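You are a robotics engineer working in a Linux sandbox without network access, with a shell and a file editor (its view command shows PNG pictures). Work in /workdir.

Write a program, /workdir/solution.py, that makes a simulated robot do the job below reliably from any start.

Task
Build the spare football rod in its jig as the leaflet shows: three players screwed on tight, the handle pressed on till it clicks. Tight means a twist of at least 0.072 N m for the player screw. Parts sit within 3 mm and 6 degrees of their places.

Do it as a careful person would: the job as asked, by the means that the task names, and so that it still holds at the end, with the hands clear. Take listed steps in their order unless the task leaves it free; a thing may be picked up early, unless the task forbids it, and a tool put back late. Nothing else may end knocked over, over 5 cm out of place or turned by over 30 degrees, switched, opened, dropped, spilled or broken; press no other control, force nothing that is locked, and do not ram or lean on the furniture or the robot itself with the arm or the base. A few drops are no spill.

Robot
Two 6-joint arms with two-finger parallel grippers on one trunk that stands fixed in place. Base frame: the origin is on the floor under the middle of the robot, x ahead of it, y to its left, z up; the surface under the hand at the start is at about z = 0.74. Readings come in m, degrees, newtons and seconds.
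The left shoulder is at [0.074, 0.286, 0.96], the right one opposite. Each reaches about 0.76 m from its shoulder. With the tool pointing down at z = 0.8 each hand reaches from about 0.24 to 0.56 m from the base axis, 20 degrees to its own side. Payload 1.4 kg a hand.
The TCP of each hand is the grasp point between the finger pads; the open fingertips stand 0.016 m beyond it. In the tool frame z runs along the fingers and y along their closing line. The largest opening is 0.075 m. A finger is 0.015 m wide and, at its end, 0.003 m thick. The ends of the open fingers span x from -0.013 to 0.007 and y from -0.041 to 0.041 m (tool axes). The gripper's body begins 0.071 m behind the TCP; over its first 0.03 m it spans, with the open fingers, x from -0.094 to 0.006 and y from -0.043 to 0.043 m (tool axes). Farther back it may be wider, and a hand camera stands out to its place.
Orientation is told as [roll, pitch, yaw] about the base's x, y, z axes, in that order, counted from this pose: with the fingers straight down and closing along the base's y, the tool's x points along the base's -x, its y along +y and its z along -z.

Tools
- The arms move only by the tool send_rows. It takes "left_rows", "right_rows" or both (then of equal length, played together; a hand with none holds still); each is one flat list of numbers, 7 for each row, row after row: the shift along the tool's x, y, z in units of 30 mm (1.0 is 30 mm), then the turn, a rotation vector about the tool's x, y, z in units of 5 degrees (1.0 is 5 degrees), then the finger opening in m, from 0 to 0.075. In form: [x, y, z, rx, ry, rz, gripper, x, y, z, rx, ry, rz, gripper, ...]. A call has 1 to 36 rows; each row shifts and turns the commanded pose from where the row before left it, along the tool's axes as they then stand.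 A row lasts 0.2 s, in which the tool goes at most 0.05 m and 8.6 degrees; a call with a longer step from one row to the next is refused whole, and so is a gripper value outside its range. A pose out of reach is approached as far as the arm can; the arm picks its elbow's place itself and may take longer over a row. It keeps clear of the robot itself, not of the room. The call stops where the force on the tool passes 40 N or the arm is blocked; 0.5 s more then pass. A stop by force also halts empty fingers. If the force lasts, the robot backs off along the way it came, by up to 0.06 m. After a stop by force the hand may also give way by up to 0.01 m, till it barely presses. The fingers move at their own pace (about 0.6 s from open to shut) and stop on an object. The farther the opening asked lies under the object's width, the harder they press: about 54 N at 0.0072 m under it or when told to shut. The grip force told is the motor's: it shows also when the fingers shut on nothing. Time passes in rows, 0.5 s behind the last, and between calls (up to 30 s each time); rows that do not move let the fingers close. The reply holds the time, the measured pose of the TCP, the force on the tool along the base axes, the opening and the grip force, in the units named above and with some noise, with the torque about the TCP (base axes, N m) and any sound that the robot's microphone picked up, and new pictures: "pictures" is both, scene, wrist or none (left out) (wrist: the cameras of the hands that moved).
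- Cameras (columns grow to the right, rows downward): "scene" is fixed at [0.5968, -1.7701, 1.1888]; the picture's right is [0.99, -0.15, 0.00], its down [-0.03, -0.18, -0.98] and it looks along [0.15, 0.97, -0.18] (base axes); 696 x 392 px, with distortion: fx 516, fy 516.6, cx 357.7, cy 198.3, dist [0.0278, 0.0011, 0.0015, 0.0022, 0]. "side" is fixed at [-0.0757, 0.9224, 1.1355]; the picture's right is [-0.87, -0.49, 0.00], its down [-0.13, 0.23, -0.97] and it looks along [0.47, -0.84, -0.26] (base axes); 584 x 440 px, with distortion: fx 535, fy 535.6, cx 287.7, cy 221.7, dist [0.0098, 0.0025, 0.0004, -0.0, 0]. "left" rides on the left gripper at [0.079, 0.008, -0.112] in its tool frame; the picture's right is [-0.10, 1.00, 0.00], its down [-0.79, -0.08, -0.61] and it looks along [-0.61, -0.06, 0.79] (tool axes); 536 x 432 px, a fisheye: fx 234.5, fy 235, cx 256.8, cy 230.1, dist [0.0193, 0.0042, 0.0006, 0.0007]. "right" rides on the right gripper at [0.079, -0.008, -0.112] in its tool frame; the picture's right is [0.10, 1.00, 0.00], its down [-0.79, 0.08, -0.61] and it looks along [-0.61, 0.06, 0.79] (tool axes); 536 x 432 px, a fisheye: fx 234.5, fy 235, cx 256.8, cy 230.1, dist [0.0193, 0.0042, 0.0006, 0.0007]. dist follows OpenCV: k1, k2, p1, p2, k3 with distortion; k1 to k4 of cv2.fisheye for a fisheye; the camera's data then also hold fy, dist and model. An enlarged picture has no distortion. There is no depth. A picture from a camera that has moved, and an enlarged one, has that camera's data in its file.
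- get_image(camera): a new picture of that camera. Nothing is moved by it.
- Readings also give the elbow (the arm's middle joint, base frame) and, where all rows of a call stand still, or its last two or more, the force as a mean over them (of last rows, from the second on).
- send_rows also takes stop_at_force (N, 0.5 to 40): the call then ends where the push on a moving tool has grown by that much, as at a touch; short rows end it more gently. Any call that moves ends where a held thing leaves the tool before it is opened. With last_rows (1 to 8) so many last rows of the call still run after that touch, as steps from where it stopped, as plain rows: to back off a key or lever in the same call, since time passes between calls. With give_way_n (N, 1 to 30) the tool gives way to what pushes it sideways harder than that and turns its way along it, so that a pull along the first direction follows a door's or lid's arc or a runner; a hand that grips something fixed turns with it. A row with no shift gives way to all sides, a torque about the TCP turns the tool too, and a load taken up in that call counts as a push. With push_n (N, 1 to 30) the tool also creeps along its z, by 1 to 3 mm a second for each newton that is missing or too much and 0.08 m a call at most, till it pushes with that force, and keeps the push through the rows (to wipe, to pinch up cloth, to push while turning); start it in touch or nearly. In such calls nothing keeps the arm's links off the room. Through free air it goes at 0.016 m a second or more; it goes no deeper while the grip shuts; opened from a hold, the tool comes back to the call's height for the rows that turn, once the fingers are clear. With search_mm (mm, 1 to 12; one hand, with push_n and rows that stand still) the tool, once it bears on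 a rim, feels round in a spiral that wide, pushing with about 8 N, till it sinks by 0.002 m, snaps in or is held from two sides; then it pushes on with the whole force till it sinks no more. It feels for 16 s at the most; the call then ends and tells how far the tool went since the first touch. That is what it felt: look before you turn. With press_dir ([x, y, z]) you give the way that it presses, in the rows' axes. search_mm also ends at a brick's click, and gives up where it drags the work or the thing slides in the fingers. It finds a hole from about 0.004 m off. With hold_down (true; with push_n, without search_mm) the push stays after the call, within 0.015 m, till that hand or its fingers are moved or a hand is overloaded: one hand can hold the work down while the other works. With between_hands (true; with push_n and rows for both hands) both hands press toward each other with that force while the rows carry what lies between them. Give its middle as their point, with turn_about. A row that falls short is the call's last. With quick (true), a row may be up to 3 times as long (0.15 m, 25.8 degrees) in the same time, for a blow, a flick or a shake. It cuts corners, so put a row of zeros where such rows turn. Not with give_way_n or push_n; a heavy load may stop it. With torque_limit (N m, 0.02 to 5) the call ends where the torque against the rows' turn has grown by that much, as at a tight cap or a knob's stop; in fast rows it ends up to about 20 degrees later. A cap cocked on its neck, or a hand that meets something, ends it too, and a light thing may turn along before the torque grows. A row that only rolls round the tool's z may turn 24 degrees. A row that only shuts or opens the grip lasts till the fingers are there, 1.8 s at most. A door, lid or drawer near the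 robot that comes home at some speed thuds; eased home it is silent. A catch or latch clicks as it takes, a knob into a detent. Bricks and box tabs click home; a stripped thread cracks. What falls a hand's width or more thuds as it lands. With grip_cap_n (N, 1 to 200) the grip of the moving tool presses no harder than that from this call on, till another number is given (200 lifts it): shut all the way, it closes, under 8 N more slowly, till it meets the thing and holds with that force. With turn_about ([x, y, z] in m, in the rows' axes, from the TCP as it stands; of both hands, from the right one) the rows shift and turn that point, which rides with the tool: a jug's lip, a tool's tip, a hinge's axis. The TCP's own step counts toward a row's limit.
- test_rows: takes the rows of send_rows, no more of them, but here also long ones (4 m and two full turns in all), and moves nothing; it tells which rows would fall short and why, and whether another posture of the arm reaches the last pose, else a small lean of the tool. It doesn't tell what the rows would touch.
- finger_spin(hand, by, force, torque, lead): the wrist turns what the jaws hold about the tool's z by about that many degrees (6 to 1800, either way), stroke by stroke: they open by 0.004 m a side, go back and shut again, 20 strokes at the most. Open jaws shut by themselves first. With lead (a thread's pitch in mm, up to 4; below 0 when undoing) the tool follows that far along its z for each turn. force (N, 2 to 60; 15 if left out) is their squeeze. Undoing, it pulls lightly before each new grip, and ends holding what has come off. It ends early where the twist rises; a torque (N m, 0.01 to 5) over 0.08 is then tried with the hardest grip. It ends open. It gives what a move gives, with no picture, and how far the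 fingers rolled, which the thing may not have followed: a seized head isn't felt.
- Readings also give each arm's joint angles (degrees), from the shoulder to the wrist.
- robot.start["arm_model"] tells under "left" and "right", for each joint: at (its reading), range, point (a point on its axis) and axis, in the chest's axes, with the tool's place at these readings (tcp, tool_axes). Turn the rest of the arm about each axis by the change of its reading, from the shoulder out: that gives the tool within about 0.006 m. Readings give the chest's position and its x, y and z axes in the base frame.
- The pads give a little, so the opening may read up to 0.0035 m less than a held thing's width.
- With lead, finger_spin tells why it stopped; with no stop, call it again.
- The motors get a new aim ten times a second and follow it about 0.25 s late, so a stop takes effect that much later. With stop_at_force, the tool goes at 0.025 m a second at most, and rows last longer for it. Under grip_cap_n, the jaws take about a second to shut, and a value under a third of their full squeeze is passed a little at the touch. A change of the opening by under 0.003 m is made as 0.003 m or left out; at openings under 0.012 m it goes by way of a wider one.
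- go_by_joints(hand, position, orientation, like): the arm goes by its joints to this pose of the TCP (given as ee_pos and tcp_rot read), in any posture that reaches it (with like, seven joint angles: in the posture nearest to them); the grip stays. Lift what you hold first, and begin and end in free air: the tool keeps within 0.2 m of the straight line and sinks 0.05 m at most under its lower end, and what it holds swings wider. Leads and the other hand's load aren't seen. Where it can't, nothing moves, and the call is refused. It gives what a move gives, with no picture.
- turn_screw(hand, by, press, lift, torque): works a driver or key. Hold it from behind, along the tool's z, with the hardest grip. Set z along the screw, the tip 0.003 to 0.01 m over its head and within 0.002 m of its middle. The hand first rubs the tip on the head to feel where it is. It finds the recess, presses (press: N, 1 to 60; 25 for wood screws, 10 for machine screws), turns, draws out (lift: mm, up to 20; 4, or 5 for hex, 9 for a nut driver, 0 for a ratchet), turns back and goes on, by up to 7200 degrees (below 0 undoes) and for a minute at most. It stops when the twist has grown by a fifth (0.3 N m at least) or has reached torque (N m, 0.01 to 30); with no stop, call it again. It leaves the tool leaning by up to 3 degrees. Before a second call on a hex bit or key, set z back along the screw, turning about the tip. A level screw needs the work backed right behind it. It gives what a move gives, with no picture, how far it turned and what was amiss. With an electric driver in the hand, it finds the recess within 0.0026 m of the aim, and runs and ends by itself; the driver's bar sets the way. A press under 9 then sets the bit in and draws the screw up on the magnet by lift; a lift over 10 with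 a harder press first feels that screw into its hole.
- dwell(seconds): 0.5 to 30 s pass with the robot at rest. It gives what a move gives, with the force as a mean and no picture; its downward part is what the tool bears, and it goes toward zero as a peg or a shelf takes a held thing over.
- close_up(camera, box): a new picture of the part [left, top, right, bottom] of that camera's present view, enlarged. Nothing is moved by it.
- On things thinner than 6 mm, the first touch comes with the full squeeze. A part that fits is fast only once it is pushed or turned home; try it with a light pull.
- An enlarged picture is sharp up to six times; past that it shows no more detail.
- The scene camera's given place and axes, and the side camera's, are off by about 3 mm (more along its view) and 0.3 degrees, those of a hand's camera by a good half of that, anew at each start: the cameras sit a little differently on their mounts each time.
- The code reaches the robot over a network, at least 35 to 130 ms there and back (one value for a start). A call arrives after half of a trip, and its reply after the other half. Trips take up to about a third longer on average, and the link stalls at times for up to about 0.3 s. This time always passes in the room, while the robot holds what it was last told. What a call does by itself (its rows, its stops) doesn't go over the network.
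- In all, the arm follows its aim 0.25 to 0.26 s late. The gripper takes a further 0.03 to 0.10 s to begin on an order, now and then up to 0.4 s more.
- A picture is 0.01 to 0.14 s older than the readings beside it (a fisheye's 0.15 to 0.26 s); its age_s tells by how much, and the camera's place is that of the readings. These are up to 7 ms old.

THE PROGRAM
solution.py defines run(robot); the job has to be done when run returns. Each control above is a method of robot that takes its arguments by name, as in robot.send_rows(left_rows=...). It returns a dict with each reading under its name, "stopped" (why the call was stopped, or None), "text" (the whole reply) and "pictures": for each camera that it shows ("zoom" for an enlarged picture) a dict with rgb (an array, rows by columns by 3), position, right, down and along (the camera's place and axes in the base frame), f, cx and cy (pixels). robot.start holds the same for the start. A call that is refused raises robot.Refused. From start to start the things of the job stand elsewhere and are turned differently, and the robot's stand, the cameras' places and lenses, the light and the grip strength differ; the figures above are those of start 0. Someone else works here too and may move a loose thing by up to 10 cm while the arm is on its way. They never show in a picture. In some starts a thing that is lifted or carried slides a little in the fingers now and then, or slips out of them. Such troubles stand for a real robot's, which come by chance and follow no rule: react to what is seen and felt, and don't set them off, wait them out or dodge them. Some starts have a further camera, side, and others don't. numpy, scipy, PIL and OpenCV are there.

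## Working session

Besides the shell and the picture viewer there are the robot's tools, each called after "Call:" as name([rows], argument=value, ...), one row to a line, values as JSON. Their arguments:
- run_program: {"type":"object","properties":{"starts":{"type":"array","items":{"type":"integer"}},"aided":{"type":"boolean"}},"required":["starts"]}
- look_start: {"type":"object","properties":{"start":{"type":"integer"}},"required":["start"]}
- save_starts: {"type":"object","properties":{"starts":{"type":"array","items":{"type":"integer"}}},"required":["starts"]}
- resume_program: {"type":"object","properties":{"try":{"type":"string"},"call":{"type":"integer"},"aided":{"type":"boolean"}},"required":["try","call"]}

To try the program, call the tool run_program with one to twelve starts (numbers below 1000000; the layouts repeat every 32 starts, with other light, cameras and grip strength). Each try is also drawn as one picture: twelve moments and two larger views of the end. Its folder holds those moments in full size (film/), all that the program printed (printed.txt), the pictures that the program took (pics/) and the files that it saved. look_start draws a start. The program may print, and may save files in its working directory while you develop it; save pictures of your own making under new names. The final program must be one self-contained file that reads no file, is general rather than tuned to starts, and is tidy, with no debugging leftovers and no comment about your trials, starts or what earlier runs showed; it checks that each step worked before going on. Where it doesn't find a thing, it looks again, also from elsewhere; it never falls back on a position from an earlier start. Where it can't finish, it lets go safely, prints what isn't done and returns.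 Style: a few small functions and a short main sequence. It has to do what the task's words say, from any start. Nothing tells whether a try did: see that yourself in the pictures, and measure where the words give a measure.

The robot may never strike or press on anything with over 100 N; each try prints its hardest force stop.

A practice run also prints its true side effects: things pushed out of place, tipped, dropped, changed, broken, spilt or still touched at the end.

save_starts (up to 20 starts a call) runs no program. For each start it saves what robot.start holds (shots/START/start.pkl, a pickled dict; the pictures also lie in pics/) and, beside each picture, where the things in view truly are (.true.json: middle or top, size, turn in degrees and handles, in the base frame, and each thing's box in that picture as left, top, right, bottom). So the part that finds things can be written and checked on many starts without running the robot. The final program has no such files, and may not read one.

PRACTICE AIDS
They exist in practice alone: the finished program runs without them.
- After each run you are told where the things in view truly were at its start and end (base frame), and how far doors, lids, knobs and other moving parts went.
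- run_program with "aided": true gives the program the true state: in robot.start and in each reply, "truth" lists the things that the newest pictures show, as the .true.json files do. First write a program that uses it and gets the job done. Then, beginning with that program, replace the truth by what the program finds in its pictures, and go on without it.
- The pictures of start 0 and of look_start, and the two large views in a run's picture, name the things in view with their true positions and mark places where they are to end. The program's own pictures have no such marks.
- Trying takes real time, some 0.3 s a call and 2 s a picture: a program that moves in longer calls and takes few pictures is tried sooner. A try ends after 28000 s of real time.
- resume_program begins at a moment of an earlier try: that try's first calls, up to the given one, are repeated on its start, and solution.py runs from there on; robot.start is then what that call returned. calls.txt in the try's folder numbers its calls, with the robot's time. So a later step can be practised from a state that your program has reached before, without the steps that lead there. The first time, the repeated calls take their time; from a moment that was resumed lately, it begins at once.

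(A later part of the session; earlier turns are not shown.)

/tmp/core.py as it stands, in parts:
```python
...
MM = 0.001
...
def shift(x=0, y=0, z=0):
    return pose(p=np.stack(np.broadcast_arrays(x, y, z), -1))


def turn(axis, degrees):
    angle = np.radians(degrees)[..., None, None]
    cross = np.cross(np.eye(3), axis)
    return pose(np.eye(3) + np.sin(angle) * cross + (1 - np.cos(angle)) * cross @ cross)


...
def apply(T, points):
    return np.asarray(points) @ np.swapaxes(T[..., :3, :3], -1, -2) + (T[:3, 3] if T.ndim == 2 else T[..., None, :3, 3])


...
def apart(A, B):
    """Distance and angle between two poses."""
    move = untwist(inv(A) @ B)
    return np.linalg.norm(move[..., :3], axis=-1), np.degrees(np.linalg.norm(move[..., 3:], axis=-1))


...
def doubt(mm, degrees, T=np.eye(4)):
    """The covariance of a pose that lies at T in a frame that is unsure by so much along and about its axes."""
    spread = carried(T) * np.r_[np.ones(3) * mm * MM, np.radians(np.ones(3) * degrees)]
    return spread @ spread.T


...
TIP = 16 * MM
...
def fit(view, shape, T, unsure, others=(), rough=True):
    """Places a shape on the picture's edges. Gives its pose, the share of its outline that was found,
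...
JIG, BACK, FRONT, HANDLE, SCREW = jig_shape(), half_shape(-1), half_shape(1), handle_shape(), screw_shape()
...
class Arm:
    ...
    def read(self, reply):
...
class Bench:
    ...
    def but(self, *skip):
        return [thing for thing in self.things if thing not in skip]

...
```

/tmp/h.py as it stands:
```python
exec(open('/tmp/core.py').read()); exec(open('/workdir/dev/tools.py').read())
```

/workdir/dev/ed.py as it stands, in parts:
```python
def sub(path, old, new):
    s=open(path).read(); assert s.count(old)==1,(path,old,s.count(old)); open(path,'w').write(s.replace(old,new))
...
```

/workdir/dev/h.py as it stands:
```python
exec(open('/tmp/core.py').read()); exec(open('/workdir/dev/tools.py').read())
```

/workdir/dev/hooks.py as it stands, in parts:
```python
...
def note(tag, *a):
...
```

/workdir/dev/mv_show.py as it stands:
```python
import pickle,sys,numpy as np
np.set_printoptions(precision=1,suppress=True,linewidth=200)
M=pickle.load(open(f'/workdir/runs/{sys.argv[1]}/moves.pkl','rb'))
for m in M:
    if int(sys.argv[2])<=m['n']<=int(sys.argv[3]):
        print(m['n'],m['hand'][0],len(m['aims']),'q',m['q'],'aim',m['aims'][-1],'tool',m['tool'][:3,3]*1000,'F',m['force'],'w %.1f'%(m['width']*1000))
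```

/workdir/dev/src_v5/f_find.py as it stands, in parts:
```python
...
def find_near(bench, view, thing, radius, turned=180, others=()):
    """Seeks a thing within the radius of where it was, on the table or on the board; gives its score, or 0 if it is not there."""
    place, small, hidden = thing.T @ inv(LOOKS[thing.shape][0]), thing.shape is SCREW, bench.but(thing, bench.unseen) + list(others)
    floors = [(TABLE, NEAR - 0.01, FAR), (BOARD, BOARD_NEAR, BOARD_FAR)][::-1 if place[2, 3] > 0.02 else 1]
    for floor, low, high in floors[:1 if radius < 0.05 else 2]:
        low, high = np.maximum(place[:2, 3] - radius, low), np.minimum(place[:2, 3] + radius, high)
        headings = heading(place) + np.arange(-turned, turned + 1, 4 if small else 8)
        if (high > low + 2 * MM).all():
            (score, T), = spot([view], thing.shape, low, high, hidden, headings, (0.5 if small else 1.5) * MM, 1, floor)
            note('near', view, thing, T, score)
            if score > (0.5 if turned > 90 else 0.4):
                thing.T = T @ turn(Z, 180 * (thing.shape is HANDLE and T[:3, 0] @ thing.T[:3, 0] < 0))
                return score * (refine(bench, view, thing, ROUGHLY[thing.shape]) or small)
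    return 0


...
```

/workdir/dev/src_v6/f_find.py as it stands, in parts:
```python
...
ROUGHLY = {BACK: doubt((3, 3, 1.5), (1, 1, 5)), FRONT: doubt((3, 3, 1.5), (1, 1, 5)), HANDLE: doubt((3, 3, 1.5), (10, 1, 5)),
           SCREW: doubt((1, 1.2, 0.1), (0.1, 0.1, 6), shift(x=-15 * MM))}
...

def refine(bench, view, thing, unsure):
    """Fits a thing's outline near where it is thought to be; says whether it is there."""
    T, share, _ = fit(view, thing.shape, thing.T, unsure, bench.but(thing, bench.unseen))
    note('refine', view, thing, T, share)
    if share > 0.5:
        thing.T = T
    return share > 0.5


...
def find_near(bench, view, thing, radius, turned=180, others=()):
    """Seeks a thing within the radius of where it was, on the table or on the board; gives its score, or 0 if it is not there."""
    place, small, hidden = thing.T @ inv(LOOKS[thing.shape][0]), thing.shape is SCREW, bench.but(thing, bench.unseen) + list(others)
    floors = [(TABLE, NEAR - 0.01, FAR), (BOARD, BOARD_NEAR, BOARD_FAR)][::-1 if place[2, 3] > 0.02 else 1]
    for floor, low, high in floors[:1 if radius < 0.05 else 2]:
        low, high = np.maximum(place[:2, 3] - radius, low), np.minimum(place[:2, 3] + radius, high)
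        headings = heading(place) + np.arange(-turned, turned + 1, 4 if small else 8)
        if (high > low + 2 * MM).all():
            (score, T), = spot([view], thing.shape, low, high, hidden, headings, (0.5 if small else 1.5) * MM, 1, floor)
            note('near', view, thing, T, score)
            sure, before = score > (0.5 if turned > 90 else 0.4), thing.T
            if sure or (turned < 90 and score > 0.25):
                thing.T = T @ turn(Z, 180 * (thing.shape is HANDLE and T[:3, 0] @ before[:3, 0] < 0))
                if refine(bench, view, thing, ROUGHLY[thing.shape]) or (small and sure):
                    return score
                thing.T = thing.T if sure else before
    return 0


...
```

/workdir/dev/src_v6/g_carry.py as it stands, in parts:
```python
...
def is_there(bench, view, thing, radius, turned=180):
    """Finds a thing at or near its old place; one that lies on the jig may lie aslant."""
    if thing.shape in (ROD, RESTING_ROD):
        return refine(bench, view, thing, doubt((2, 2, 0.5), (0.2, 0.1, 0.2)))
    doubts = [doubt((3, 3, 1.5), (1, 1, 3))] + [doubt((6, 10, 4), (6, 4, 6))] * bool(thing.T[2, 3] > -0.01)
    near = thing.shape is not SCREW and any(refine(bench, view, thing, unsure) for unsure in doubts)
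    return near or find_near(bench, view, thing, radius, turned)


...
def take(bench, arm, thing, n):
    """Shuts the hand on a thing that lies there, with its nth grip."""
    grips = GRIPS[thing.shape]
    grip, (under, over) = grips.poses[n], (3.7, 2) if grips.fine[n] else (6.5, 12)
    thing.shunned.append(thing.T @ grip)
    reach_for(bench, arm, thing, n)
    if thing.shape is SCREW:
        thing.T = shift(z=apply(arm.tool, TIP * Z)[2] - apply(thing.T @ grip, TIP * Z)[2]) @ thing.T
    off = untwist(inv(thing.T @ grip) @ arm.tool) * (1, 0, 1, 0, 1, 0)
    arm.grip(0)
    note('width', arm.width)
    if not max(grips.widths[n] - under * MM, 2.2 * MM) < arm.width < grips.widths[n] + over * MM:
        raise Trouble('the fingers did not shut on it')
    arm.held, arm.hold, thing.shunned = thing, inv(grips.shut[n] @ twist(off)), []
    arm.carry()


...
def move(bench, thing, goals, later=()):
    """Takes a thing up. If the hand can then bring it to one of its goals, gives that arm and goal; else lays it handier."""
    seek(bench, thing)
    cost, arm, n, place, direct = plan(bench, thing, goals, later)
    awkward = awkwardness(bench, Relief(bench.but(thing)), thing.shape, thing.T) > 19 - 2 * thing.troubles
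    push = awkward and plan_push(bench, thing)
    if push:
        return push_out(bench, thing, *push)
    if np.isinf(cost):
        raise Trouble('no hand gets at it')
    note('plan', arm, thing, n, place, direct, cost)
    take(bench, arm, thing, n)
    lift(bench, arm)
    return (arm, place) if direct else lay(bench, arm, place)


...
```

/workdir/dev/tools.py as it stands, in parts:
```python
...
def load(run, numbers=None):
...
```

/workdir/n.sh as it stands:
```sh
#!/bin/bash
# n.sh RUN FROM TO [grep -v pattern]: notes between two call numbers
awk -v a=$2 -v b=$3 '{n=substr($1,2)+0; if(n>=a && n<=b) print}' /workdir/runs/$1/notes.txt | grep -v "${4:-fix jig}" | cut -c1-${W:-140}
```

View /tmp/a.png

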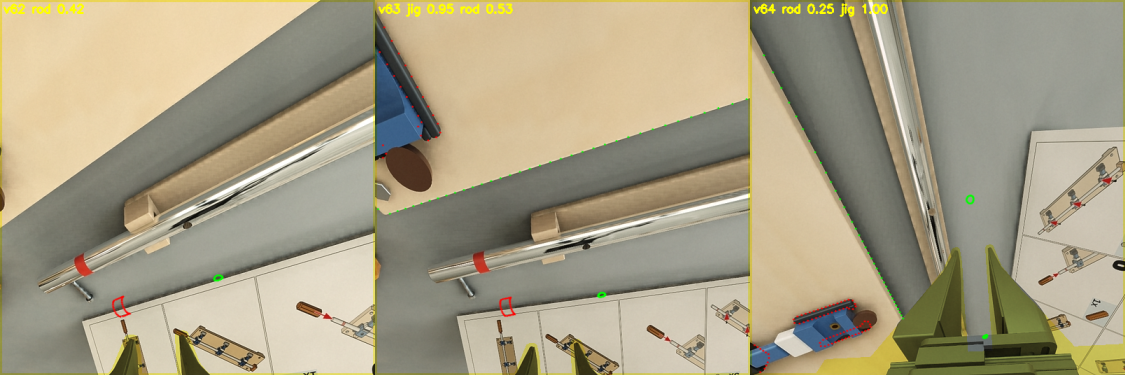

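```bash
cd /workdir; echo == 46; W=170 ./n.sh 042_start46 448 470; python3 dev/mv_show.py 042_start46 455 463; echo; W=170 ./n.sh 042_start46 536 560; python3 dev/mv_show.py 042_start46 548 556; echo == 19;  W=170 ./n.sh 042_start19 512 545; python3 dev/mv_show.py 042_start19 528 537; echo == 51;  W=170 ./n.sh 042_start51 476 492; python3 dev/mv_show.py 042_start51 482 491
```

```text
== 46
[450] v105 near screw 0.96 (-119.1 -333.2 -39.2 | 0.0 4.3 88.9) moved [-0.5  1.  -0.1  0.1 -0.   0. ]
[450] v105 refine screw 0.72 (-118.2 -333.3 -39.2 | 0.0 4.4 89.5) moved [-0.1 -0.9  0.  -0.   0.   0.6]
[452] v106 near screw 0.98 (-118.7 -333.3 -39.2 | 0.0 4.4 89.5) moved [-0.   0.5 -0.  -0.  -0.  -0. ]
[452] v106 refine screw 0.69 (-118.0 -333.1 -39.2 | -0.0 4.4 89.4) moved [ 0.2 -0.6  0.  -0.   0.  -0.1]
[453] grip off [ 0.2  0.9 -1.8 -0.5  0.7  0.1] q [-18.  38. 118.  30.  23.  72.]
[454] width 0.0076
[456] least [40, 6] right
[461] STOPPED stopped in row 1 (right hand): the held thing left the tool; the commanded pose is now the measured one
[462] TROUBLE setting the right screw the arm was stopped: stopped in row 1 (right hand): the held thing left the tool; the commanded pose is now the measured one
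[463] STEP 111 setting the right screw clock 675.1 741.8
[465] v108 near screw 0.18 (104.2 -174.7 -39.2 | 0.0 4.3 173.9) moved [-18.6  22.2  -1.4   0.6   0.   -8. ]
[468] v109 near screw 0.89 (116.7 -186.5 -39.2 | 0.0 4.4 145.9) moved [-30.7  34.5  -2.3   2.7   0.  -35.9]
[468] v109 refine screw 0.61 (116.1 -188.5 -39.2 | -0.3 4.3 142.3) moved [-0.6  2.   0.   0.   0.  -3.6]
[468] PLAN 18.1 right screw (116.1 -188.5 -39.2 | -0.3 4.3 142.3) grip (7.7 2.7 15.0 | 10.3 -15.3 176.5) 0.0271 to (-140.0 -185.0 -39.2 | 0.0 4.3 -90.0) False
456 r 4 q [-17.9  31.2 118.   37.4  23.1  72. ] aim [-17.7  30.7 116.8  38.3  22.6  72.2] tool [-120.6 -330.9   13.6] F [0.5, 0.5, -1.9] w 7.6
458 r 23 q [ 24.3  37.7  98.    1.3 -15.8  17.4] aim [ 24.5  38.3  98.4   0.8 -15.5  17.3] tool [  57.1 -154.8   48.7] F [-0.7, -0.8, 1.4] w 8.3
462 r 7 q [ 24.1  37.7  97.9   1.3 -15.7  17.4] aim [ 23.4  43.  100.8  -6.1 -15.   18.5] tool [  58.1 -153.6   48.3] F [-0.5, -0.2, 0.0] w 0.0
463 r 3 q [ 24.1  37.7  97.9   1.3 -15.8  17.5] aim [ 24.2  37.8  97.9   1.4 -15.7  17.4] tool [  58.2 -153.9   48.3] F [0.8, 0.0, -0.6] w 20.9

[553] grip off [-3.8 -1.2 -3.6 -0.5 -0.8  0.5] q [-58.  53.  88.  12.  36. -48.]
[554] STOPPED stopped in row 2 (left hand): the force on the tool passed its limit at 40 N (the readings are from after the stop); the commanded pose is now the measured 
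[555] TROUBLE setting the middle screw the arm was stopped: stopped in row 2 (left hand): the force on the tool passed its limit at 40 N (the readings are from after the 
[558] STEP 112 setting the middle screw clock 875.8 842.6
549 l 8 q [-58.2  50.   87.6  14.5  35.9 -48.7] aim [-58.4  51.4  88.9  12.5  34.9 -49.2] tool [-108.4 -141.6   -3.4] F [-3.8, 2.8, 5.8] w 52.9
551 l 8 q [-58.2  51.7  88.1  12.4  35.7 -48.7] aim [-58.4  51.7  89.1  12.   35.1 -49.2] tool [-109.6 -141.3  -17.5] F [-0.4, -0.7, 1.2] w 52.6
553 l 8 q [-58.4  52.6  88.   11.7  36.2 -48.2] aim [-58.4  54.4  88.6   9.6  35.7 -48.7] tool [-109.4 -141.2  -23.3] F [-4.5, 4.0, 8.8] w 52.6
555 l 3 q [-58.6  52.9  87.8   9.8  36.4 -48.5] aim [-58.4  54.4  88.6   9.6  35.7 -48.7] tool [-107.7 -147.7  -22.5] F [-0.1, -0.7, -0.3] w 7.9
556 l 3 q [-58.7  53.   87.6   9.7  35.9 -48.7] aim [-58.6  53.   87.7  10.   36.3 -48.5] tool [-108.  -150.4  -22.3] F [-0.1, -1.5, 0.5] w 53.3
== 19
[519] v112 near screw 0.76 (167.4 -259.6 -39.2 | 0.0 4.3 75.8) moved [-1.7 -1.9 -0.1  0.1 -0.   4. ]
[519] v112 refine screw 0.83 (167.1 -259.0 -39.2 | -0.3 4.4 72.1) moved [ 0.5  0.5  0.  -0.   0.  -3.7]
[519] PLAN 23.2 right screw (167.1 -259.0 -39.2 | -0.3 4.4 72.1) grip (-2.6 2.9 12.1 | -16.8 -53.2 12.8) 0.0271 to (-140.0 -95.0 -39.2 | 0.0 4.3 90.0) False
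[523] v113 near screw 0.50 (162.9 -259.1 -39.2 | 0.0 4.3 68.2) moved [-1.3  3.9 -0.1  0.6 -0.  -4. ]
[523] v113 refine screw 0.65 (164.3 -259.5 -39.2 | 0.2 4.3 70.9) moved [ 0.1 -1.4  0.  -0.   0.   2.7]
[525] v114 near screw 0.43 (162.9 -258.2 -39.2 | -0.0 4.4 66.9) moved [ 0.8  1.7  0.   0.1 -0.  -4. ]
[525] v114 refine screw 0.54 (164.8 -260.0 -39.1 | 0.4 4.3 72.1) moved [-0.9 -2.4 -0.   0.  -0.   5.2]
[530] grip off [-0.2  0.4 -1.1  0.1 -0.2 -0.1] q [ 14.  76.  44.  22.  37. -46.]
[531] width 0.007
[535] STOPPED stopped in row 18 (right hand): the held thing left the tool; the commanded pose is now the measured one
[536] TROUBLE setting the middle screw the arm was stopped: stopped in row 18 (right hand): the held thing left the tool; the commanded pose is now the measured one
[537] STEP 112 setting the middle screw clock 666.4 836.2
[544] v115 near screw 0.00 (-55.3 -90.5 -39.2 | 0.0 4.4 -91.1) moved [   9.6   19.6    0.7   13.7   -0.  -179.5]
528 r 8 q [ 13.9  76.1  43.3  22.8  36.9 -46.4] aim [ 13.7  77.3  43.1  22.   36.4 -46.8] tool [ 161.1 -262.9  -25.7] F [-5.4, -1.1, 1.7] w 27.0
530 r 8 q [ 13.9  76.1  43.7  22.1  37.5 -45.7] aim [ 13.7  77.7  42.6  21.8  37.4 -46.3] tool [ 160.8 -261.2  -26.1] F [-10.1, -3.2, 3.5] w 27.0
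531 r 3 q [ 13.8  76.5  43.1  21.6  37.5 -45.8] aim [ 13.7  77.7  42.6  21.8  37.4 -46.3] tool [ 163.9 -260.6  -25. ] F [-2.5, -0.6, 1.9] w 7.0
533 r 4 q [ 13.9  72.6  42.5  26.2  37.6 -46. ] aim [ 13.9  71.5  41.8  26.9  37.4 -46.4] tool [ 162.8 -260.8   10.2] F [-1.0, 0.8, -2.4] w 7.0
536 r 28 q [ 37.9  43.6  90.    1.   34.7 -37.4] aim [ 46.2  37.  116.  -16.9  27.1 -32.6] tool [-38.7 -88.5  59.4] F [0.5, -0.2, -0.1] w 0.0
537 r 3 q [ 37.9  43.6  90.1   1.   34.7 -37.3] aim [ 37.9  43.6  90.    1.1  34.7 -37.4] tool [-38.7 -88.5  59.6] F [0.2, -0.3, 0.0] w 27.0
== 51
[478] v110 refine front 0.85 (0.0 -189.0 0.3 | 0.5 0.3 0.5) moved [0.  1.  0.3 0.5 0.3 0.5]
[478] v110 refine screw 0.89 (0.2 -189.4 22.0 | 132.3 89.5 132.8) moved [ 0.3  0.6  0.2 -0.5  0.3  0.4]
[478] END gap 0.0037806182092042766
[478] STEP 12 setting the middle screw clock 662.6 721.6
[481] v111 near screw 0.68 (232.9 -298.2 -39.2 | 0.0 4.3 85.4) moved [ 1.5  0.8  0.2  1.1  0.1 -7.9]
[481] v111 refine screw 0.77 (232.9 -299.2 -39.1 | 0.3 4.4 89.3) moved [-1.1 -0.  -0.   0.   0.   3.9]
[481] PUSH OUT right (232.9 -299.2 -39.1 | 0.3 4.4 89.3) (247.1 -292.8 -31.7 | -56.7 -11.3 106.6) [-1.    0.01  0.  ]
[485] v112 near screw 0.80 (234.6 -300.7 -39.2 | 0.0 4.3 89.2) moved [-1.5 -1.7 -0.2 -0.3 -0.  -0. ]
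[485] v112 refine screw 0.48 (235.5 -301.1 -39.1 | 0.0 4.4 89.5) moved [-0.3 -1.   0.1 -0.   0.   0.2]
[489] STOPPED stopped in row 8 (right hand): the force on the tool passed its limit at 40 N (the readings are from after the stop); the commanded pose is now the measured
[490] TROUBLE setting the middle screw the arm was stopped: stopped in row 8 (right hand): the force on the tool passed its limit at 40 N (the readings are from after the
482 r 3 q [16.2 65.3 47.7 22.6  1.1  3.2] aim [16.  65.8 48.4 21.9  1.5  2.9] tool [ 179.7 -304.2   45.1] F [0.8, 1.6, 0.6] w 0.0
484 r 13 q [ 19.3  70.4  65.4 -12.7   5.2 -76. ] aim [ 19.5  71.4  66.  -13.6   5.7 -76.5] tool [ 214.3 -291.9   -6.5] F [0.1, 0.1, 1.1] w 0.0
486 r 8 q [ 18.3  77.   54.7  -9.3   6.  -76.1] aim [ 18.   78.6  52.9  -8.1   6.4 -76.7] tool [ 233.9 -291.2  -18.5] F [-6.3, -1.5, 1.5] w 0.0
487 r 8 q [ 18.1  78.6  52.4  -7.6   5.9 -76.7] aim [ 17.7  79.3  51.9  -7.4   6.5 -77. ] tool [ 235.7 -293.   -25.4] F [-7.1, -1.8, 3.2] w 0.0
488 r 8 q [ 18.   78.1  53.3  -8.3   6.2 -76.4] aim [ 17.7  79.   52.4  -7.7   6.6 -77. ] tool [ 234.9 -294.2  -25.1] F [-5.8, -1.4, 2.7] w 0.0
490 r 8 q [ 18.1  82.6  45.8  -7.    5.9 -76.4] aim [ 17.5  85.3  42.   -3.9   6.8 -76.9] tool [ 247.8 -290.8  -27.3] F [-2.6, -0.8, -0.1] w 0.0
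491 r 3 q [ 18.1  82.7  45.7  -7.    5.9 -76.3] aim [ 18.1  82.7  45.9  -7.5   6.  -76.4] tool [ 247.9 -290.8  -27.4] F [-2.9, -0.7, 0.9] w 0.0
```

```bash
cd /workdir; grep -E "STOPPED.*force" runs/03[1-9]_*/notes.txt runs/04*/notes.txt | cut -c1-140; for f in $(grep -lE "STOPPED.*force" runs/03[6-9]_*/notes.txt); do r=$(echo $f | cut -d/ -f2); for n in $(grep -E "STOPPED.*force" $f | cut -d']' -f1 | tr -d '['); do echo == $r $n; W=150 ./n.sh $r $((n-16)) $((n+1)) | tail -5; python3 dev/mv_show.py $r $((n-3)) $((n+2)); done; done
```

```text
runs/038_start10/notes.txt:[799] STOPPED stopped in row 14 (right hand): the force on the tool passed its limit at 61 N (the readings are fr
runs/038_start10/notes.txt:[868] STOPPED stopped in row 17 (right hand): the force on the tool passed its limit at 46 N (the readings are fr
runs/042_start14/notes.txt:[648] STOPPED stopped in row 8 (left hand): the force on the tool passed its limit at 40 N (the readings are from
runs/042_start46/notes.txt:[554] STOPPED stopped in row 2 (left hand): the force on the tool passed its limit at 40 N (the readings are from
runs/042_start51/notes.txt:[489] STOPPED stopped in row 8 (right hand): the force on the tool passed its limit at 40 N (the readings are fro
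runs/042_start51/notes.txt:[955] STOPPED stopped in row 12 (right hand): the force on the tool passed its limit at 72 N (the readings are fr
== 038_start10 799
[788] STROKE right 25 95.0 -50.0 gap 3.94 0.0039913958793868585 0.0078 59.0 0.165 False 
[792] v145 refine front 0.80 (0.1 -189.6 -0.6 | -0.1 -0.0 -0.9) moved [ 0.1  0.4 -0.6 -0.1 -0.  -0.9]
[792] v145 refine screw 0.88 (0.3 -189.6 20.8 | 93.7 89.9 92.8) moved [1.2 0.4 0.3 0.9 0.  0.1]
[799] STOPPED stopped in row 14 (right hand): the force on the tool passed its limit at 61 N (the readings are from after the stop); the commanded pos
[800] TROUBLE tightening the right screw the arm was stopped: stopped in row 14 (right hand): the force on the tool passed its limit at 61 N (the read
797 r 8 q [ 19.3  57.6  55.   56.3  25.5 -74.1] aim [ 19.7  58.   56.3  55.6  24.9 -74.5] tool [   0.6 -194.1   31.7] F [3.8, 0.5, 1.4] w 19.7
798 r 3 q [ 19.3  57.6  54.9  56.3  25.5 -74.2] aim [ 19.7  58.   56.3  55.6  24.9 -74.5] tool [   0.8 -194.    31.9] F [1.8, -0.2, 3.6] w 7.8
800 r 29 q [22.1 45.  78.3 27.   6.2 -8.5] aim [ 26.7  58.7  53.7  57.2 -23.3  76.1] tool [  -3.1 -191.    39. ] F [-2.3, -0.7, -1.7] w 7.5
801 r 3 q [22.  44.9 78.4 26.9  6.2 -8.6] aim [22.1 45.  78.2 27.   6.2 -8.6] tool [  -3.5 -191.    38.9] F [-1.6, -0.9, -1.1] w 19.7
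== 038_start10 868
[859] STROKE right 25 95.0 -50.0 gap 1.27 0.0012369034902296478 0.0078 58.5 0.165 False 
[863] v152 refine front 0.80 (0.2 -189.6 -0.5 | -0.1 -0.0 -1.0) moved [ 0.2  0.4 -0.5 -0.1 -0.  -1. ]
[863] v152 refine screw 0.89 (0.3 -189.6 18.3 | -71.9 89.9 -72.9) moved [ 1.   0.4  0.3  1.  -0.  -0.1]
[868] STOPPED stopped in row 17 (right hand): the force on the tool passed its limit at 46 N (the readings are from after the stop); the commanded pos
[869] TROUBLE tightening the right screw the arm was stopped: stopped in row 17 (right hand): the force on the tool passed its limit at 46 N (the read
866 r 8 q [ 18.7  57.7  55.   56.4  26.3 -74. ] aim [ 18.6  58.6  55.4  55.9  25.9 -74.5] tool [  -0.3 -193.6   31.5] F [2.6, 0.1, 2.0] w 19.7
867 r 3 q [ 18.7  57.7  55.   56.3  26.2 -74.1] aim [ 18.6  58.6  55.4  55.9  25.9 -74.5] tool [   0.3 -193.8   31.7] F [1.8, 0.8, 3.1] w 7.5
869 r 29 q [23.2 44.4 78.9 24.8  1.3  2.9] aim [ 26.8  58.8  53.9  57.2 -23.3  76.1] tool [   2.  -184.8   43.7] F [-1.6, -0.9, -0.2] w 0.0
870 r 3 q [23.2 44.3 79.  24.6  1.2  3. ] aim [23.2 44.3 79.  24.7  1.3  3. ] tool [   2.  -184.9   43.9] F [0.3, 0.6, -0.1] w 20.1
```

```bash
cd /workdir; sed -n '950,958p' runs/042_start51/calls.txt | cut -c1-600; ls runs/042_start51 runs/042_start51/film | head -40
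```

```text
950 1588.8 s test_rows
951 1591.0 s send_rows
952 1591.1 s test_rows
953 1593.2 s send_rows
954 1594.8 s send_rows
955 1598.5 s send_rows
956 1599.2 s go_by_joints
957 1600.6 s send_rows
958 1600.7 s test_rows
runs/042_start51:
calls.txt
film
film.png
log.pkl
moves.pkl
notes.txt
pics
printed.txt
solution.py
states.pkl

runs/042_start51/film:
00_0s.png
01_62s.png
02_119s.png
03_222s.png
04_345s.png
05_548s.png
06_883s.png
07_1093s.png
08_1351s.png
09_1664s.png
10_2047s.png
11_2469s.png
```

```bash
cd /workdir; cat > dev/t_stroke.py <<'E'
exec(open('/workdir/dev/h.py').read())
import os
rows = []
for run in sorted(os.listdir('/workdir/runs')):
    if run[:3] not in sys.argv[1].split(','): continue
    M = pickle.load(open(f'/workdir/runs/{run}/moves.pkl', 'rb')); S = pickle.load(open(f'/workdir/runs/{run}/states.pkl', 'rb'))
    if 13 not in S: continue
    n0 = pickle.loads(S[13])['n']; n1 = pickle.loads(S[16])['n'] if 16 in S else 1e9
    for a, b in zip(M, M[1:]):
        if n0 < a['n'] < n1 and len(a['aims']) == 3 and 0.006 < a['width'] < 0.01 and len(b['aims']) > 3:
            tip0, tip1 = apply(a['tool'], TIP * Z), apply(b['tool'], TIP * Z); tilt = np.degrees(np.arccos(-a['tool'][2, 2]))
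            rows.append((round(tilt / 5) * 5, apart(a['tool'], b['tool'])[1], len(b['aims']) * 5, *((tip1 - tip0) * 1000), b['force'][2], tip0[1] * 1000, b['q'][1] - a['q'][1]))
R = np.array(rows); print(len(R))
for tilt in np.unique(R[:, 0]):
    for lo, hi in ((5, 30), (30, 60), (60, 90), (90, 160)):
        m = (R[:, 0] == tilt) & (R[:, 1] >= lo) & (R[:, 1] < hi)
        if m.sum() > 2: print('tilt', tilt, 'angle', lo, hi, 'n', m.sum(), 'dz', np.percentile(R[m, 5], (0, 10, 50, 90, 100)).round(1), 'Fz', np.percentile(R[m, 6], (10, 50, 90)).round(1), 'dq2', R[m, 8].mean().round(1))
E
python3 dev/t_stroke.py 039,042
```

```text
881
tilt 10.0 angle 5 30 n 126 dz [-0.5  0.   0.5  0.9  1.8] Fz [-1.   0.2  2.4] dq2 -0.0
tilt 10.0 angle 60 90 n 37 dz [-0.2 -0.   0.5  1.   1.3] Fz [-1.   1.   3.3] dq2 0.1
tilt 10.0 angle 90 160 n 494 dz [-1.4 -0.4  0.3  1.9  4.6] Fz [-2.8 -0.7  2. ] dq2 -0.3
tilt 15.0 angle 5 30 n 14 dz [0.5 0.7 0.9 1.2 1.3] Fz [-1.   0.6  2.2] dq2 -2.3
tilt 15.0 angle 90 160 n 43 dz [-0.7 -0.4 -0.1  0.3  1. ] Fz [-0.7  0.4  1.8] dq2 0.1
tilt 20.0 angle 5 30 n 15 dz [0.3 0.6 0.8 1.1 1.7] Fz [-0.4  0.1  1.7] dq2 -3.9
tilt 20.0 angle 90 160 n 62 dz [-0.8 -0.4 -0.   0.4  0.9] Fz [-0.8  0.   1. ] dq2 -0.2
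tilt 25.0 angle 5 30 n 8 dz [0.5 0.6 0.7 0.9 1.1] Fz [-0.7  0.2  0.5] dq2 -5.0
tilt 25.0 angle 90 160 n 52 dz [-0.5 -0.2  0.1  0.5  0.6] Fz [-1. -0.  1.] dq2 0.4
```

```bash
cd /workdir; python3 - <<'E'
exec(open('/workdir/dev/ed.py').read())
sub('src/f_find.py', '''            sure, before = score > (0.5 if turned > 90 else 0.4), thing.T
            if sure or (turned < 90 and score > 0.25):
                thing.T = T @ turn(Z, 180 * (thing.shape is HANDLE and T[:3, 0] @ before[:3, 0] < 0))
                if refine(bench, view, thing, ROUGHLY[thing.shape]) or (small and sure):
                    return score
                thing.T = thing.T if sure else before
    return 0
''', '''            if score > (0.5 if turned > 90 else 0.4):
                thing.T = T @ turn(Z, 180 * (thing.shape is HANDLE and T[:3, 0] @ thing.T[:3, 0] < 0))
                return score * (refine(bench, view, thing, ROUGHLY[thing.shape]) or small)
    return 0
''')
sub('src/f_find.py', '''def refine(bench, view, thing, unsure):
    """Fits a thing's outline near where it is thought to be; says whether it is there."""
    T, share, _ = fit(view, thing.shape, thing.T, unsure, bench.but(thing, bench.unseen))
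    note('refine', view, thing, T, share)
    if share > 0.5:
        thing.T = T
    return share > 0.5
''', '''def refine(bench, view, thing, unsure, least=0.5):
    """Fits a thing's outline near where it is thought to be; says whether enough of it is there."""
    T, share, _ = fit(view, thing.shape, thing.T, unsure, bench.but(thing, bench.unseen))
    note('refine', view, thing, T, share)
    if share > least:
        thing.T = T
    return share > least
''')
sub('src/g_carry.py', '''    doubts = [doubt((3, 3, 1.5), (1, 1, 3))] + [doubt((6, 10, 4), (6, 4, 6))] * bool(thing.T[2, 3] > -0.01)
    near = thing.shape is not SCREW and any(refine(bench, view, thing, unsure) for unsure in doubts)
    return near''', '''    if thing.shape is SCREW:
        near = turned < 90 and refine(bench, view, thing, doubt((5, 5, 0.1), (0.1, 0.1, 4), shift(x=-15 * MM)), least=0.64)
    else:
        doubts = [doubt((3, 3, 1.5), (1, 1, 3))] + [doubt((6, 10, 4), (6, 4, 6))] * bool(thing.T[2, 3] > -0.01)
        near = any(refine(bench, view, thing, unsure) for unsure in doubts)
    return near''')
sub('src/g_carry.py', "> 19 - 2 * thing.troubles", "> 19 - 4 * thing.troubles")
E
for s in 15 47 52; do echo == $s; n=$(grep -n "STEP 1[12] " runs/042_start$s/notes.txt | head -1 | cut -d: -f1); tail -n +$n runs/042_start$s/notes.txt | grep -E "TROUBLE|PLAN|PUSH OUT|width|STEP 1?1[123] |grip off" | cut -c1-175 | head -34; done; python3 mkstate.py 042_start51 14
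```

```text
== 15
[416] STEP 11 setting the right screw clock 657.9 599.2
[421] PLAN 0.0 right screw (-140.1 -351.8 -39.3 | -0.0 4.3 -69.5) grip (0.6 0.0 12.4 | 0.0 26.3 180.0) 0.021 to (0.0 -190.0 45.0 | 180.0 66.0 -60.0) True
[429] grip off [ 0.3 -0.3 -1.3 -0.1  0.4  0.1] q [ 17.  31. 133.  18. -22. -93.]
[430] width 0.0078
[457] STEP 12 setting the middle screw clock 664.1 714.4
[506] PUSH OUT right (175.0 -71.3 -39.4 | 1.0 4.2 -140.9) (150.0 -76.6 -29.1 | -40.7 -9.5 128.1) [ 0.63 -0.78  0.  ]
[522] PUSH OUT right (199.8 -107.9 -39.3 | -0.0 4.3 -158.2) (177.6 -95.1 -30.4 | -45.0 1.8 103.2) [-0.01 -1.    0.  ]
[538] PUSH OUT right (205.4 -130.2 -39.4 | 0.0 4.4 -161.9) (184.2 -116.1 -30.4 | -45.0 1.8 103.2) [-0.08 -1.    0.  ]
[553] PUSH OUT right (209.0 -151.4 -39.3 | 0.0 4.3 -161.0) (190.8 -170.9 -30.4 | 45.0 1.8 -73.2) [-0.33  0.95  0.  ]
[567] PLAN 24.1 right screw (181.6 -113.0 -39.5 | 0.7 4.3 -120.6) grip (10.7 -2.9 12.4 | -14.1 -44.7 -169.2) 0.0191 to (-140.0 115.0 -39.2 | 0.0 4.3 -90.0) False
[571] TROUBLE setting the middle screw it is not where it was
[574] STEP 112 setting the middle screw clock 814.8 925.3
[577] PLAN 36.9 right screw (180.9 -114.1 -39.4 | 0.6 4.3 -120.6) grip (10.2 -2.8 13.8 | -13.0 -39.8 -170.8) 0.0271 to (-140.0 115.0 -39.2 | 0.0 4.3 -90.0) False
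[583] TROUBLE setting the middle screw a pose is out of reach
[589] PUSH OUT right (180.1 -114.0 -39.3 | 0.5 4.3 -119.9) (168.8 -102.6 -29.1 | -40.7 -9.5 113.1) [-0.13 -0.99  0.  ]
[605] PLAN 26.3 right screw (184.9 -128.2 -39.3 | 0.5 4.4 -128.9) grip (10.6 -0.0 10.9 | 0.0 -45.6 180.0) 0.017 to (-165.0 115.0 -39.2 | 0.0 4.3 -90.0) False
[609] TROUBLE setting the middle screw it is not where it was
[669] PLAN 21.9 right screw (185.6 -128.4 -39.4 | 0.2 4.4 -135.2) grip (10.2 -2.8 13.8 | -13.0 -39.8 -170.8) 0.0271 to (-140.0 115.0 -39.2 | 0.0 4.3 -90.0) False
[683] grip off [-0.6 -0.9  0.5  0.1 -0.   0.1] q [ 15.  76.  42.  21.  18. -31.]
[684] width 0.0023
[684] TROUBLE setting the middle screw the fingers did not shut on it
[690] PLAN 35.5 right screw (193.6 -126.1 -39.4 | 0.5 4.3 -134.8) grip (10.6 -0.0 10.9 | 0.0 -45.6 180.0) 0.025 to (-140.0 115.0 -39.2 | 0.0 4.3 -90.0) False
[711] grip off [ 0.1  0.2  0.2 -0.6 -0.9  0.4] q [ 13.  80.  39.  18.  25. -20.]
[712] width 0.0078
[727] PLAN 1.6 left screw (-138.8 115.0 -39.2 | 0.3 4.4 -90.6) grip (0.6 0.0 12.4 | 0.0 26.3 180.0) 0.021 to (0.0 0.0 45.0 | 180.0 66.0 -60.0) True
[736] grip off [-0.  -0.2 -3.  -0.2  0.4 -0.1] q [ -9.  33. 129.  15. -21. -98.]
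[737] width 0.0078
[765] STEP 13 tightening the left screw clock 1206.8 1151.2
[1296] PLAN 10.4 right handle (66.7 -325.1 -27.3 | 0.6 0.1 73.8) grip (22.2 0.0 7.8 | 0.0 10.0 180.0) 0.047 to (-115.0 -350.0 -28.5 | 0.0 0.0 -90.0) False
[1308] grip off [-0.3  0.4 -0.7 -0.1  0.4  0. ] q [ -4.  65.  57.  59.  11. 103.]
[1309] width 0.031
[1333] PLAN 0.0 right handle (-116.4 -349.0 -26.1 | 0.4 -0.5 -90.3) grip (23.5 -0.0 8.1 | 0.0 -20.0 180.0) 0.047 to (-0.0 -384.0 0.0 | 0.0 0.0 90.0) True
[1342] grip off [-0.3  0.1 -0.9 -0.   0.   0.1] q [ -9.  32. 116.  38.  20. -98.]
[1343] width 0.0308
== 47
[391] STEP 11 setting the right screw clock 617.4 568.2
[396] PLAN 0.0 right screw (-140.1 -353.0 -39.3 | 0.1 4.3 -67.2) grip (0.6 0.0 12.4 | 0.0 26.3 180.0) 0.021 to (0.0 -190.0 45.0 | 180.0 66.0 -60.0) True
[404] grip off [ 0.9  0.5 -1.7 -0.2  0.6 -0.3] q [ 17.  31. 133.  17. -22. -94.]
[405] width 0.008
[432] STEP 12 setting the middle screw clock 623.7 673.0
[435] PUSH OUT right (175.4 -69.2 -39.4 | 0.4 4.3 -141.2) (149.4 -74.7 -29.9 | -45.7 -8.8 128.9) [ 0.63 -0.78  0.  ]
[450] PUSH OUT right (191.6 -110.4 -39.2 | 0.1 4.4 -175.9) (167.3 -99.5 -30.4 | -45.0 1.8 103.2) [ 0.07 -1.    0.  ]
[466] PUSH OUT right (156.0 -144.7 -39.1 | 0.2 4.4 -26.0) (159.3 -133.3 -28.4 | -35.6 -10.2 97.2) [-0.06 -1.    0.  ]
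[482] PLAN 19.8 right screw (149.8 -176.5 -39.3 | 0.0 4.3 -40.6) grip (13.1 -5.5 12.3 | -5.6 -41.0 78.6) 0.0529 to (-178.0 -57.5 -39.2 | 0.0 4.4 30.0) False
[488] TROUBLE setting the middle screw it has moved
[491] STEP 112 setting the middle screw clock 623.7 768.3
[494] PLAN 25.0 right screw (149.2 -177.2 -39.3 | 0.1 4.4 -39.5) grip (-1.4 -2.7 13.8 | 12.8 -38.7 -7.3) 0.0271 to (-147.5 -33.0 -39.2 | 0.0 4.3 60.0) False
[501] grip off [-0.1  0.8 -0.8 -0.8  0.8  0.4] q [ 18.  75.  39.  40. -23.  57.]
[502] width 0.0
[502] TROUBLE setting the middle screw the fingers did not shut on it
[508] PLAN 22.1 right screw (149.0 -175.9 -39.3 | -0.1 4.3 -40.5) grip (13.1 -5.5 12.3 | -5.6 -41.0 78.6) 0.0529 to (-178.0 -57.5 -39.2 | 0.0 4.4 30.0) False
[517] grip off [ 0.1  0.1  0.  -0.  -0.2  0.2] q [ 10.  77.  39.  33.  23. -28.]
[518] width 0.03
[530] PLAN 11.0 left screw (-149.4 -50.0 -39.2 | -0.1 4.3 -170.7) grip (14.6 -1.6 12.3 | -4.3 0.0 90.0) 0.047 to (-182.5 -37.0 -39.2 | 0.0 4.3 -120.0) False
[540] grip off [-0.6  0.8 -3.3 -0.4 -0.  -0.1] q [-53.  53.  79.  47.   1.  28.]
[541] width 0.03
[552] PLAN 0.1 left screw (-185.1 -35.3 -39.2 | 0.2 4.4 -117.6) grip (0.6 0.0 12.4 | 0.0 26.3 180.0) 0.021 to (0.0 0.0 45.0 | 180.0 66.0 -60.0) True
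[561] grip off [ 1.8  0.2 -3.8 -0.   0.4  0. ] q [-36.  41. 111.  25. -21. -96.]
[562] width 0.0076
[590] STEP 13 tightening the left screw clock 912.9 830.5
[1136] PLAN 10.5 right handle (67.3 -324.2 -26.9 | 0.7 0.0 73.9) grip (22.2 0.0 7.8 | 0.0 10.0 180.0) 0.047 to (-115.0 -350.0 -28.5 | 0.0 0.0 -90.0) False
[1146] grip off [ 0.5  0.2 -1.   0.   0.   0.2] q [ -4.  65.  57.  59.  11. 104.]
[1147] width 0.0308
[1171] PLAN 0.0 right handle (-117.5 -348.4 -24.4 | 0.5 -0.1 -90.1) grip (23.5 -0.0 8.1 | 0.0 -20.0 180.0) 0.047 to (-0.0 -384.0 0.0 | 0.0 0.0 90.0) True
[1178] grip off [-0.9  0.3 -0.   0.  -0.2  0.3] q [ -9.  31. 117.  38.  20. -98.]
[1179] width 0.0308
== 52
[443] STEP 11 setting the right screw clock 703.4 654.8
[449] PLAN 21.1 right screw (112.6 -430.4 -39.3 | -0.3 4.3 104.5) grip (29.7 2.9 14.2 | 14.1 -44.7 169.2) 0.0231 to (-140.0 -275.0 -39.2 | 0.0 4.3 -90.0) False
[457] grip off [-0.5  0.7  0.2  0.2 -0.4 -0.3] q [  9.  63.  68.  34. -48.  77.]
[458] width 0.0026
[470] PLAN 0.0 right screw (-142.2 -273.1 -39.2 | 0.0 4.3 -89.9) grip (0.6 0.0 12.4 | 0.0 26.3 180.0) 0.021 to (0.0 -190.0 45.0 | 180.0 66.0 -45.0) True
[479] grip off [ 0.8  1.2 -1.3  0.2  0.   0.1] q [ 37.  45. 104.  46. -17. -57.]
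[480] width 0.0078
[507] STEP 12 setting the middle screw clock 709.7 795.5
[510] PLAN 25.8 right screw (152.7 -239.5 -39.2 | -0.3 4.4 97.2) grip (0.6 5.0 15.1 | -10.0 -38.4 -24.4) 0.0402 to (-140.0 -35.0 -39.2 | 0.0 4.3 90.0) False
[521] grip off [ 0.5 -0.1  0.5  0.   0.4  0.1] q [ 11.  72.  45.  35.  24. -58.]
[522] width 0.0
[522] TROUBLE setting the middle screw the fingers did not shut on it
[525] STEP 112 setting the middle screw clock 709.7 819.1
[531] PUSH OUT right (187.7 -196.7 -39.3 | -0.3 4.3 165.9) (164.9 -180.7 -28.8 | -35.1 -4.1 107.9) [ 0.15 -0.99  0.  ]
[547] PUSH OUT right (182.4 -235.2 -39.2 | -0.2 4.4 151.2) (170.3 -214.4 -29.5 | -40.1 -3.8 93.2) [-0.48 -0.88  0.  ]
[563] PLAN 19.3 right screw (152.4 -274.5 -39.2 | -0.2 4.3 114.1) grip (14.5 4.8 13.2 | 5.0 -29.9 -92.5) 0.047 to (-147.5 -93.0 -39.2 | 0.0 4.3 60.0) False
[570] grip off [ 0.4  0.5  1.3 -0.4 -0.   0.3] q [ 11.  70.  48.  32.   8. -16.]
[571] width 0.0299
[583] PLAN 0.9 left screw (-148.5 -94.9 -39.1 | -0.1 4.3 58.3) grip (0.6 0.0 12.4 | 0.0 26.3 180.0) 0.021 to (0.0 0.0 45.0 | 180.0 66.0 -60.0) True
[596] grip off [ 1.2  0.9 -2.9 -0.6 -0.2 -0.1] q [-60.  59.  74.  56.  19.  58.]
[597] width 0.0078
[624] STEP 13 tightening the left screw clock 965.4 912.7
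[1096] PLAN 0.0 right handle (85.1 -352.1 -27.3 | 0.4 4.4 179.9) grip (23.5 -0.0 8.1 | 0.0 -20.0 180.0) 0.047 to (-0.0 -384.0 0.0 | 0.0 0.0 90.0) True
[1108] grip off [-0.3  0.6 -0.7  0.1 -0.3  0.1] q [ 5. 55. 74. 33. -1.  0.]
[1109] width 0.0307
call 861
```

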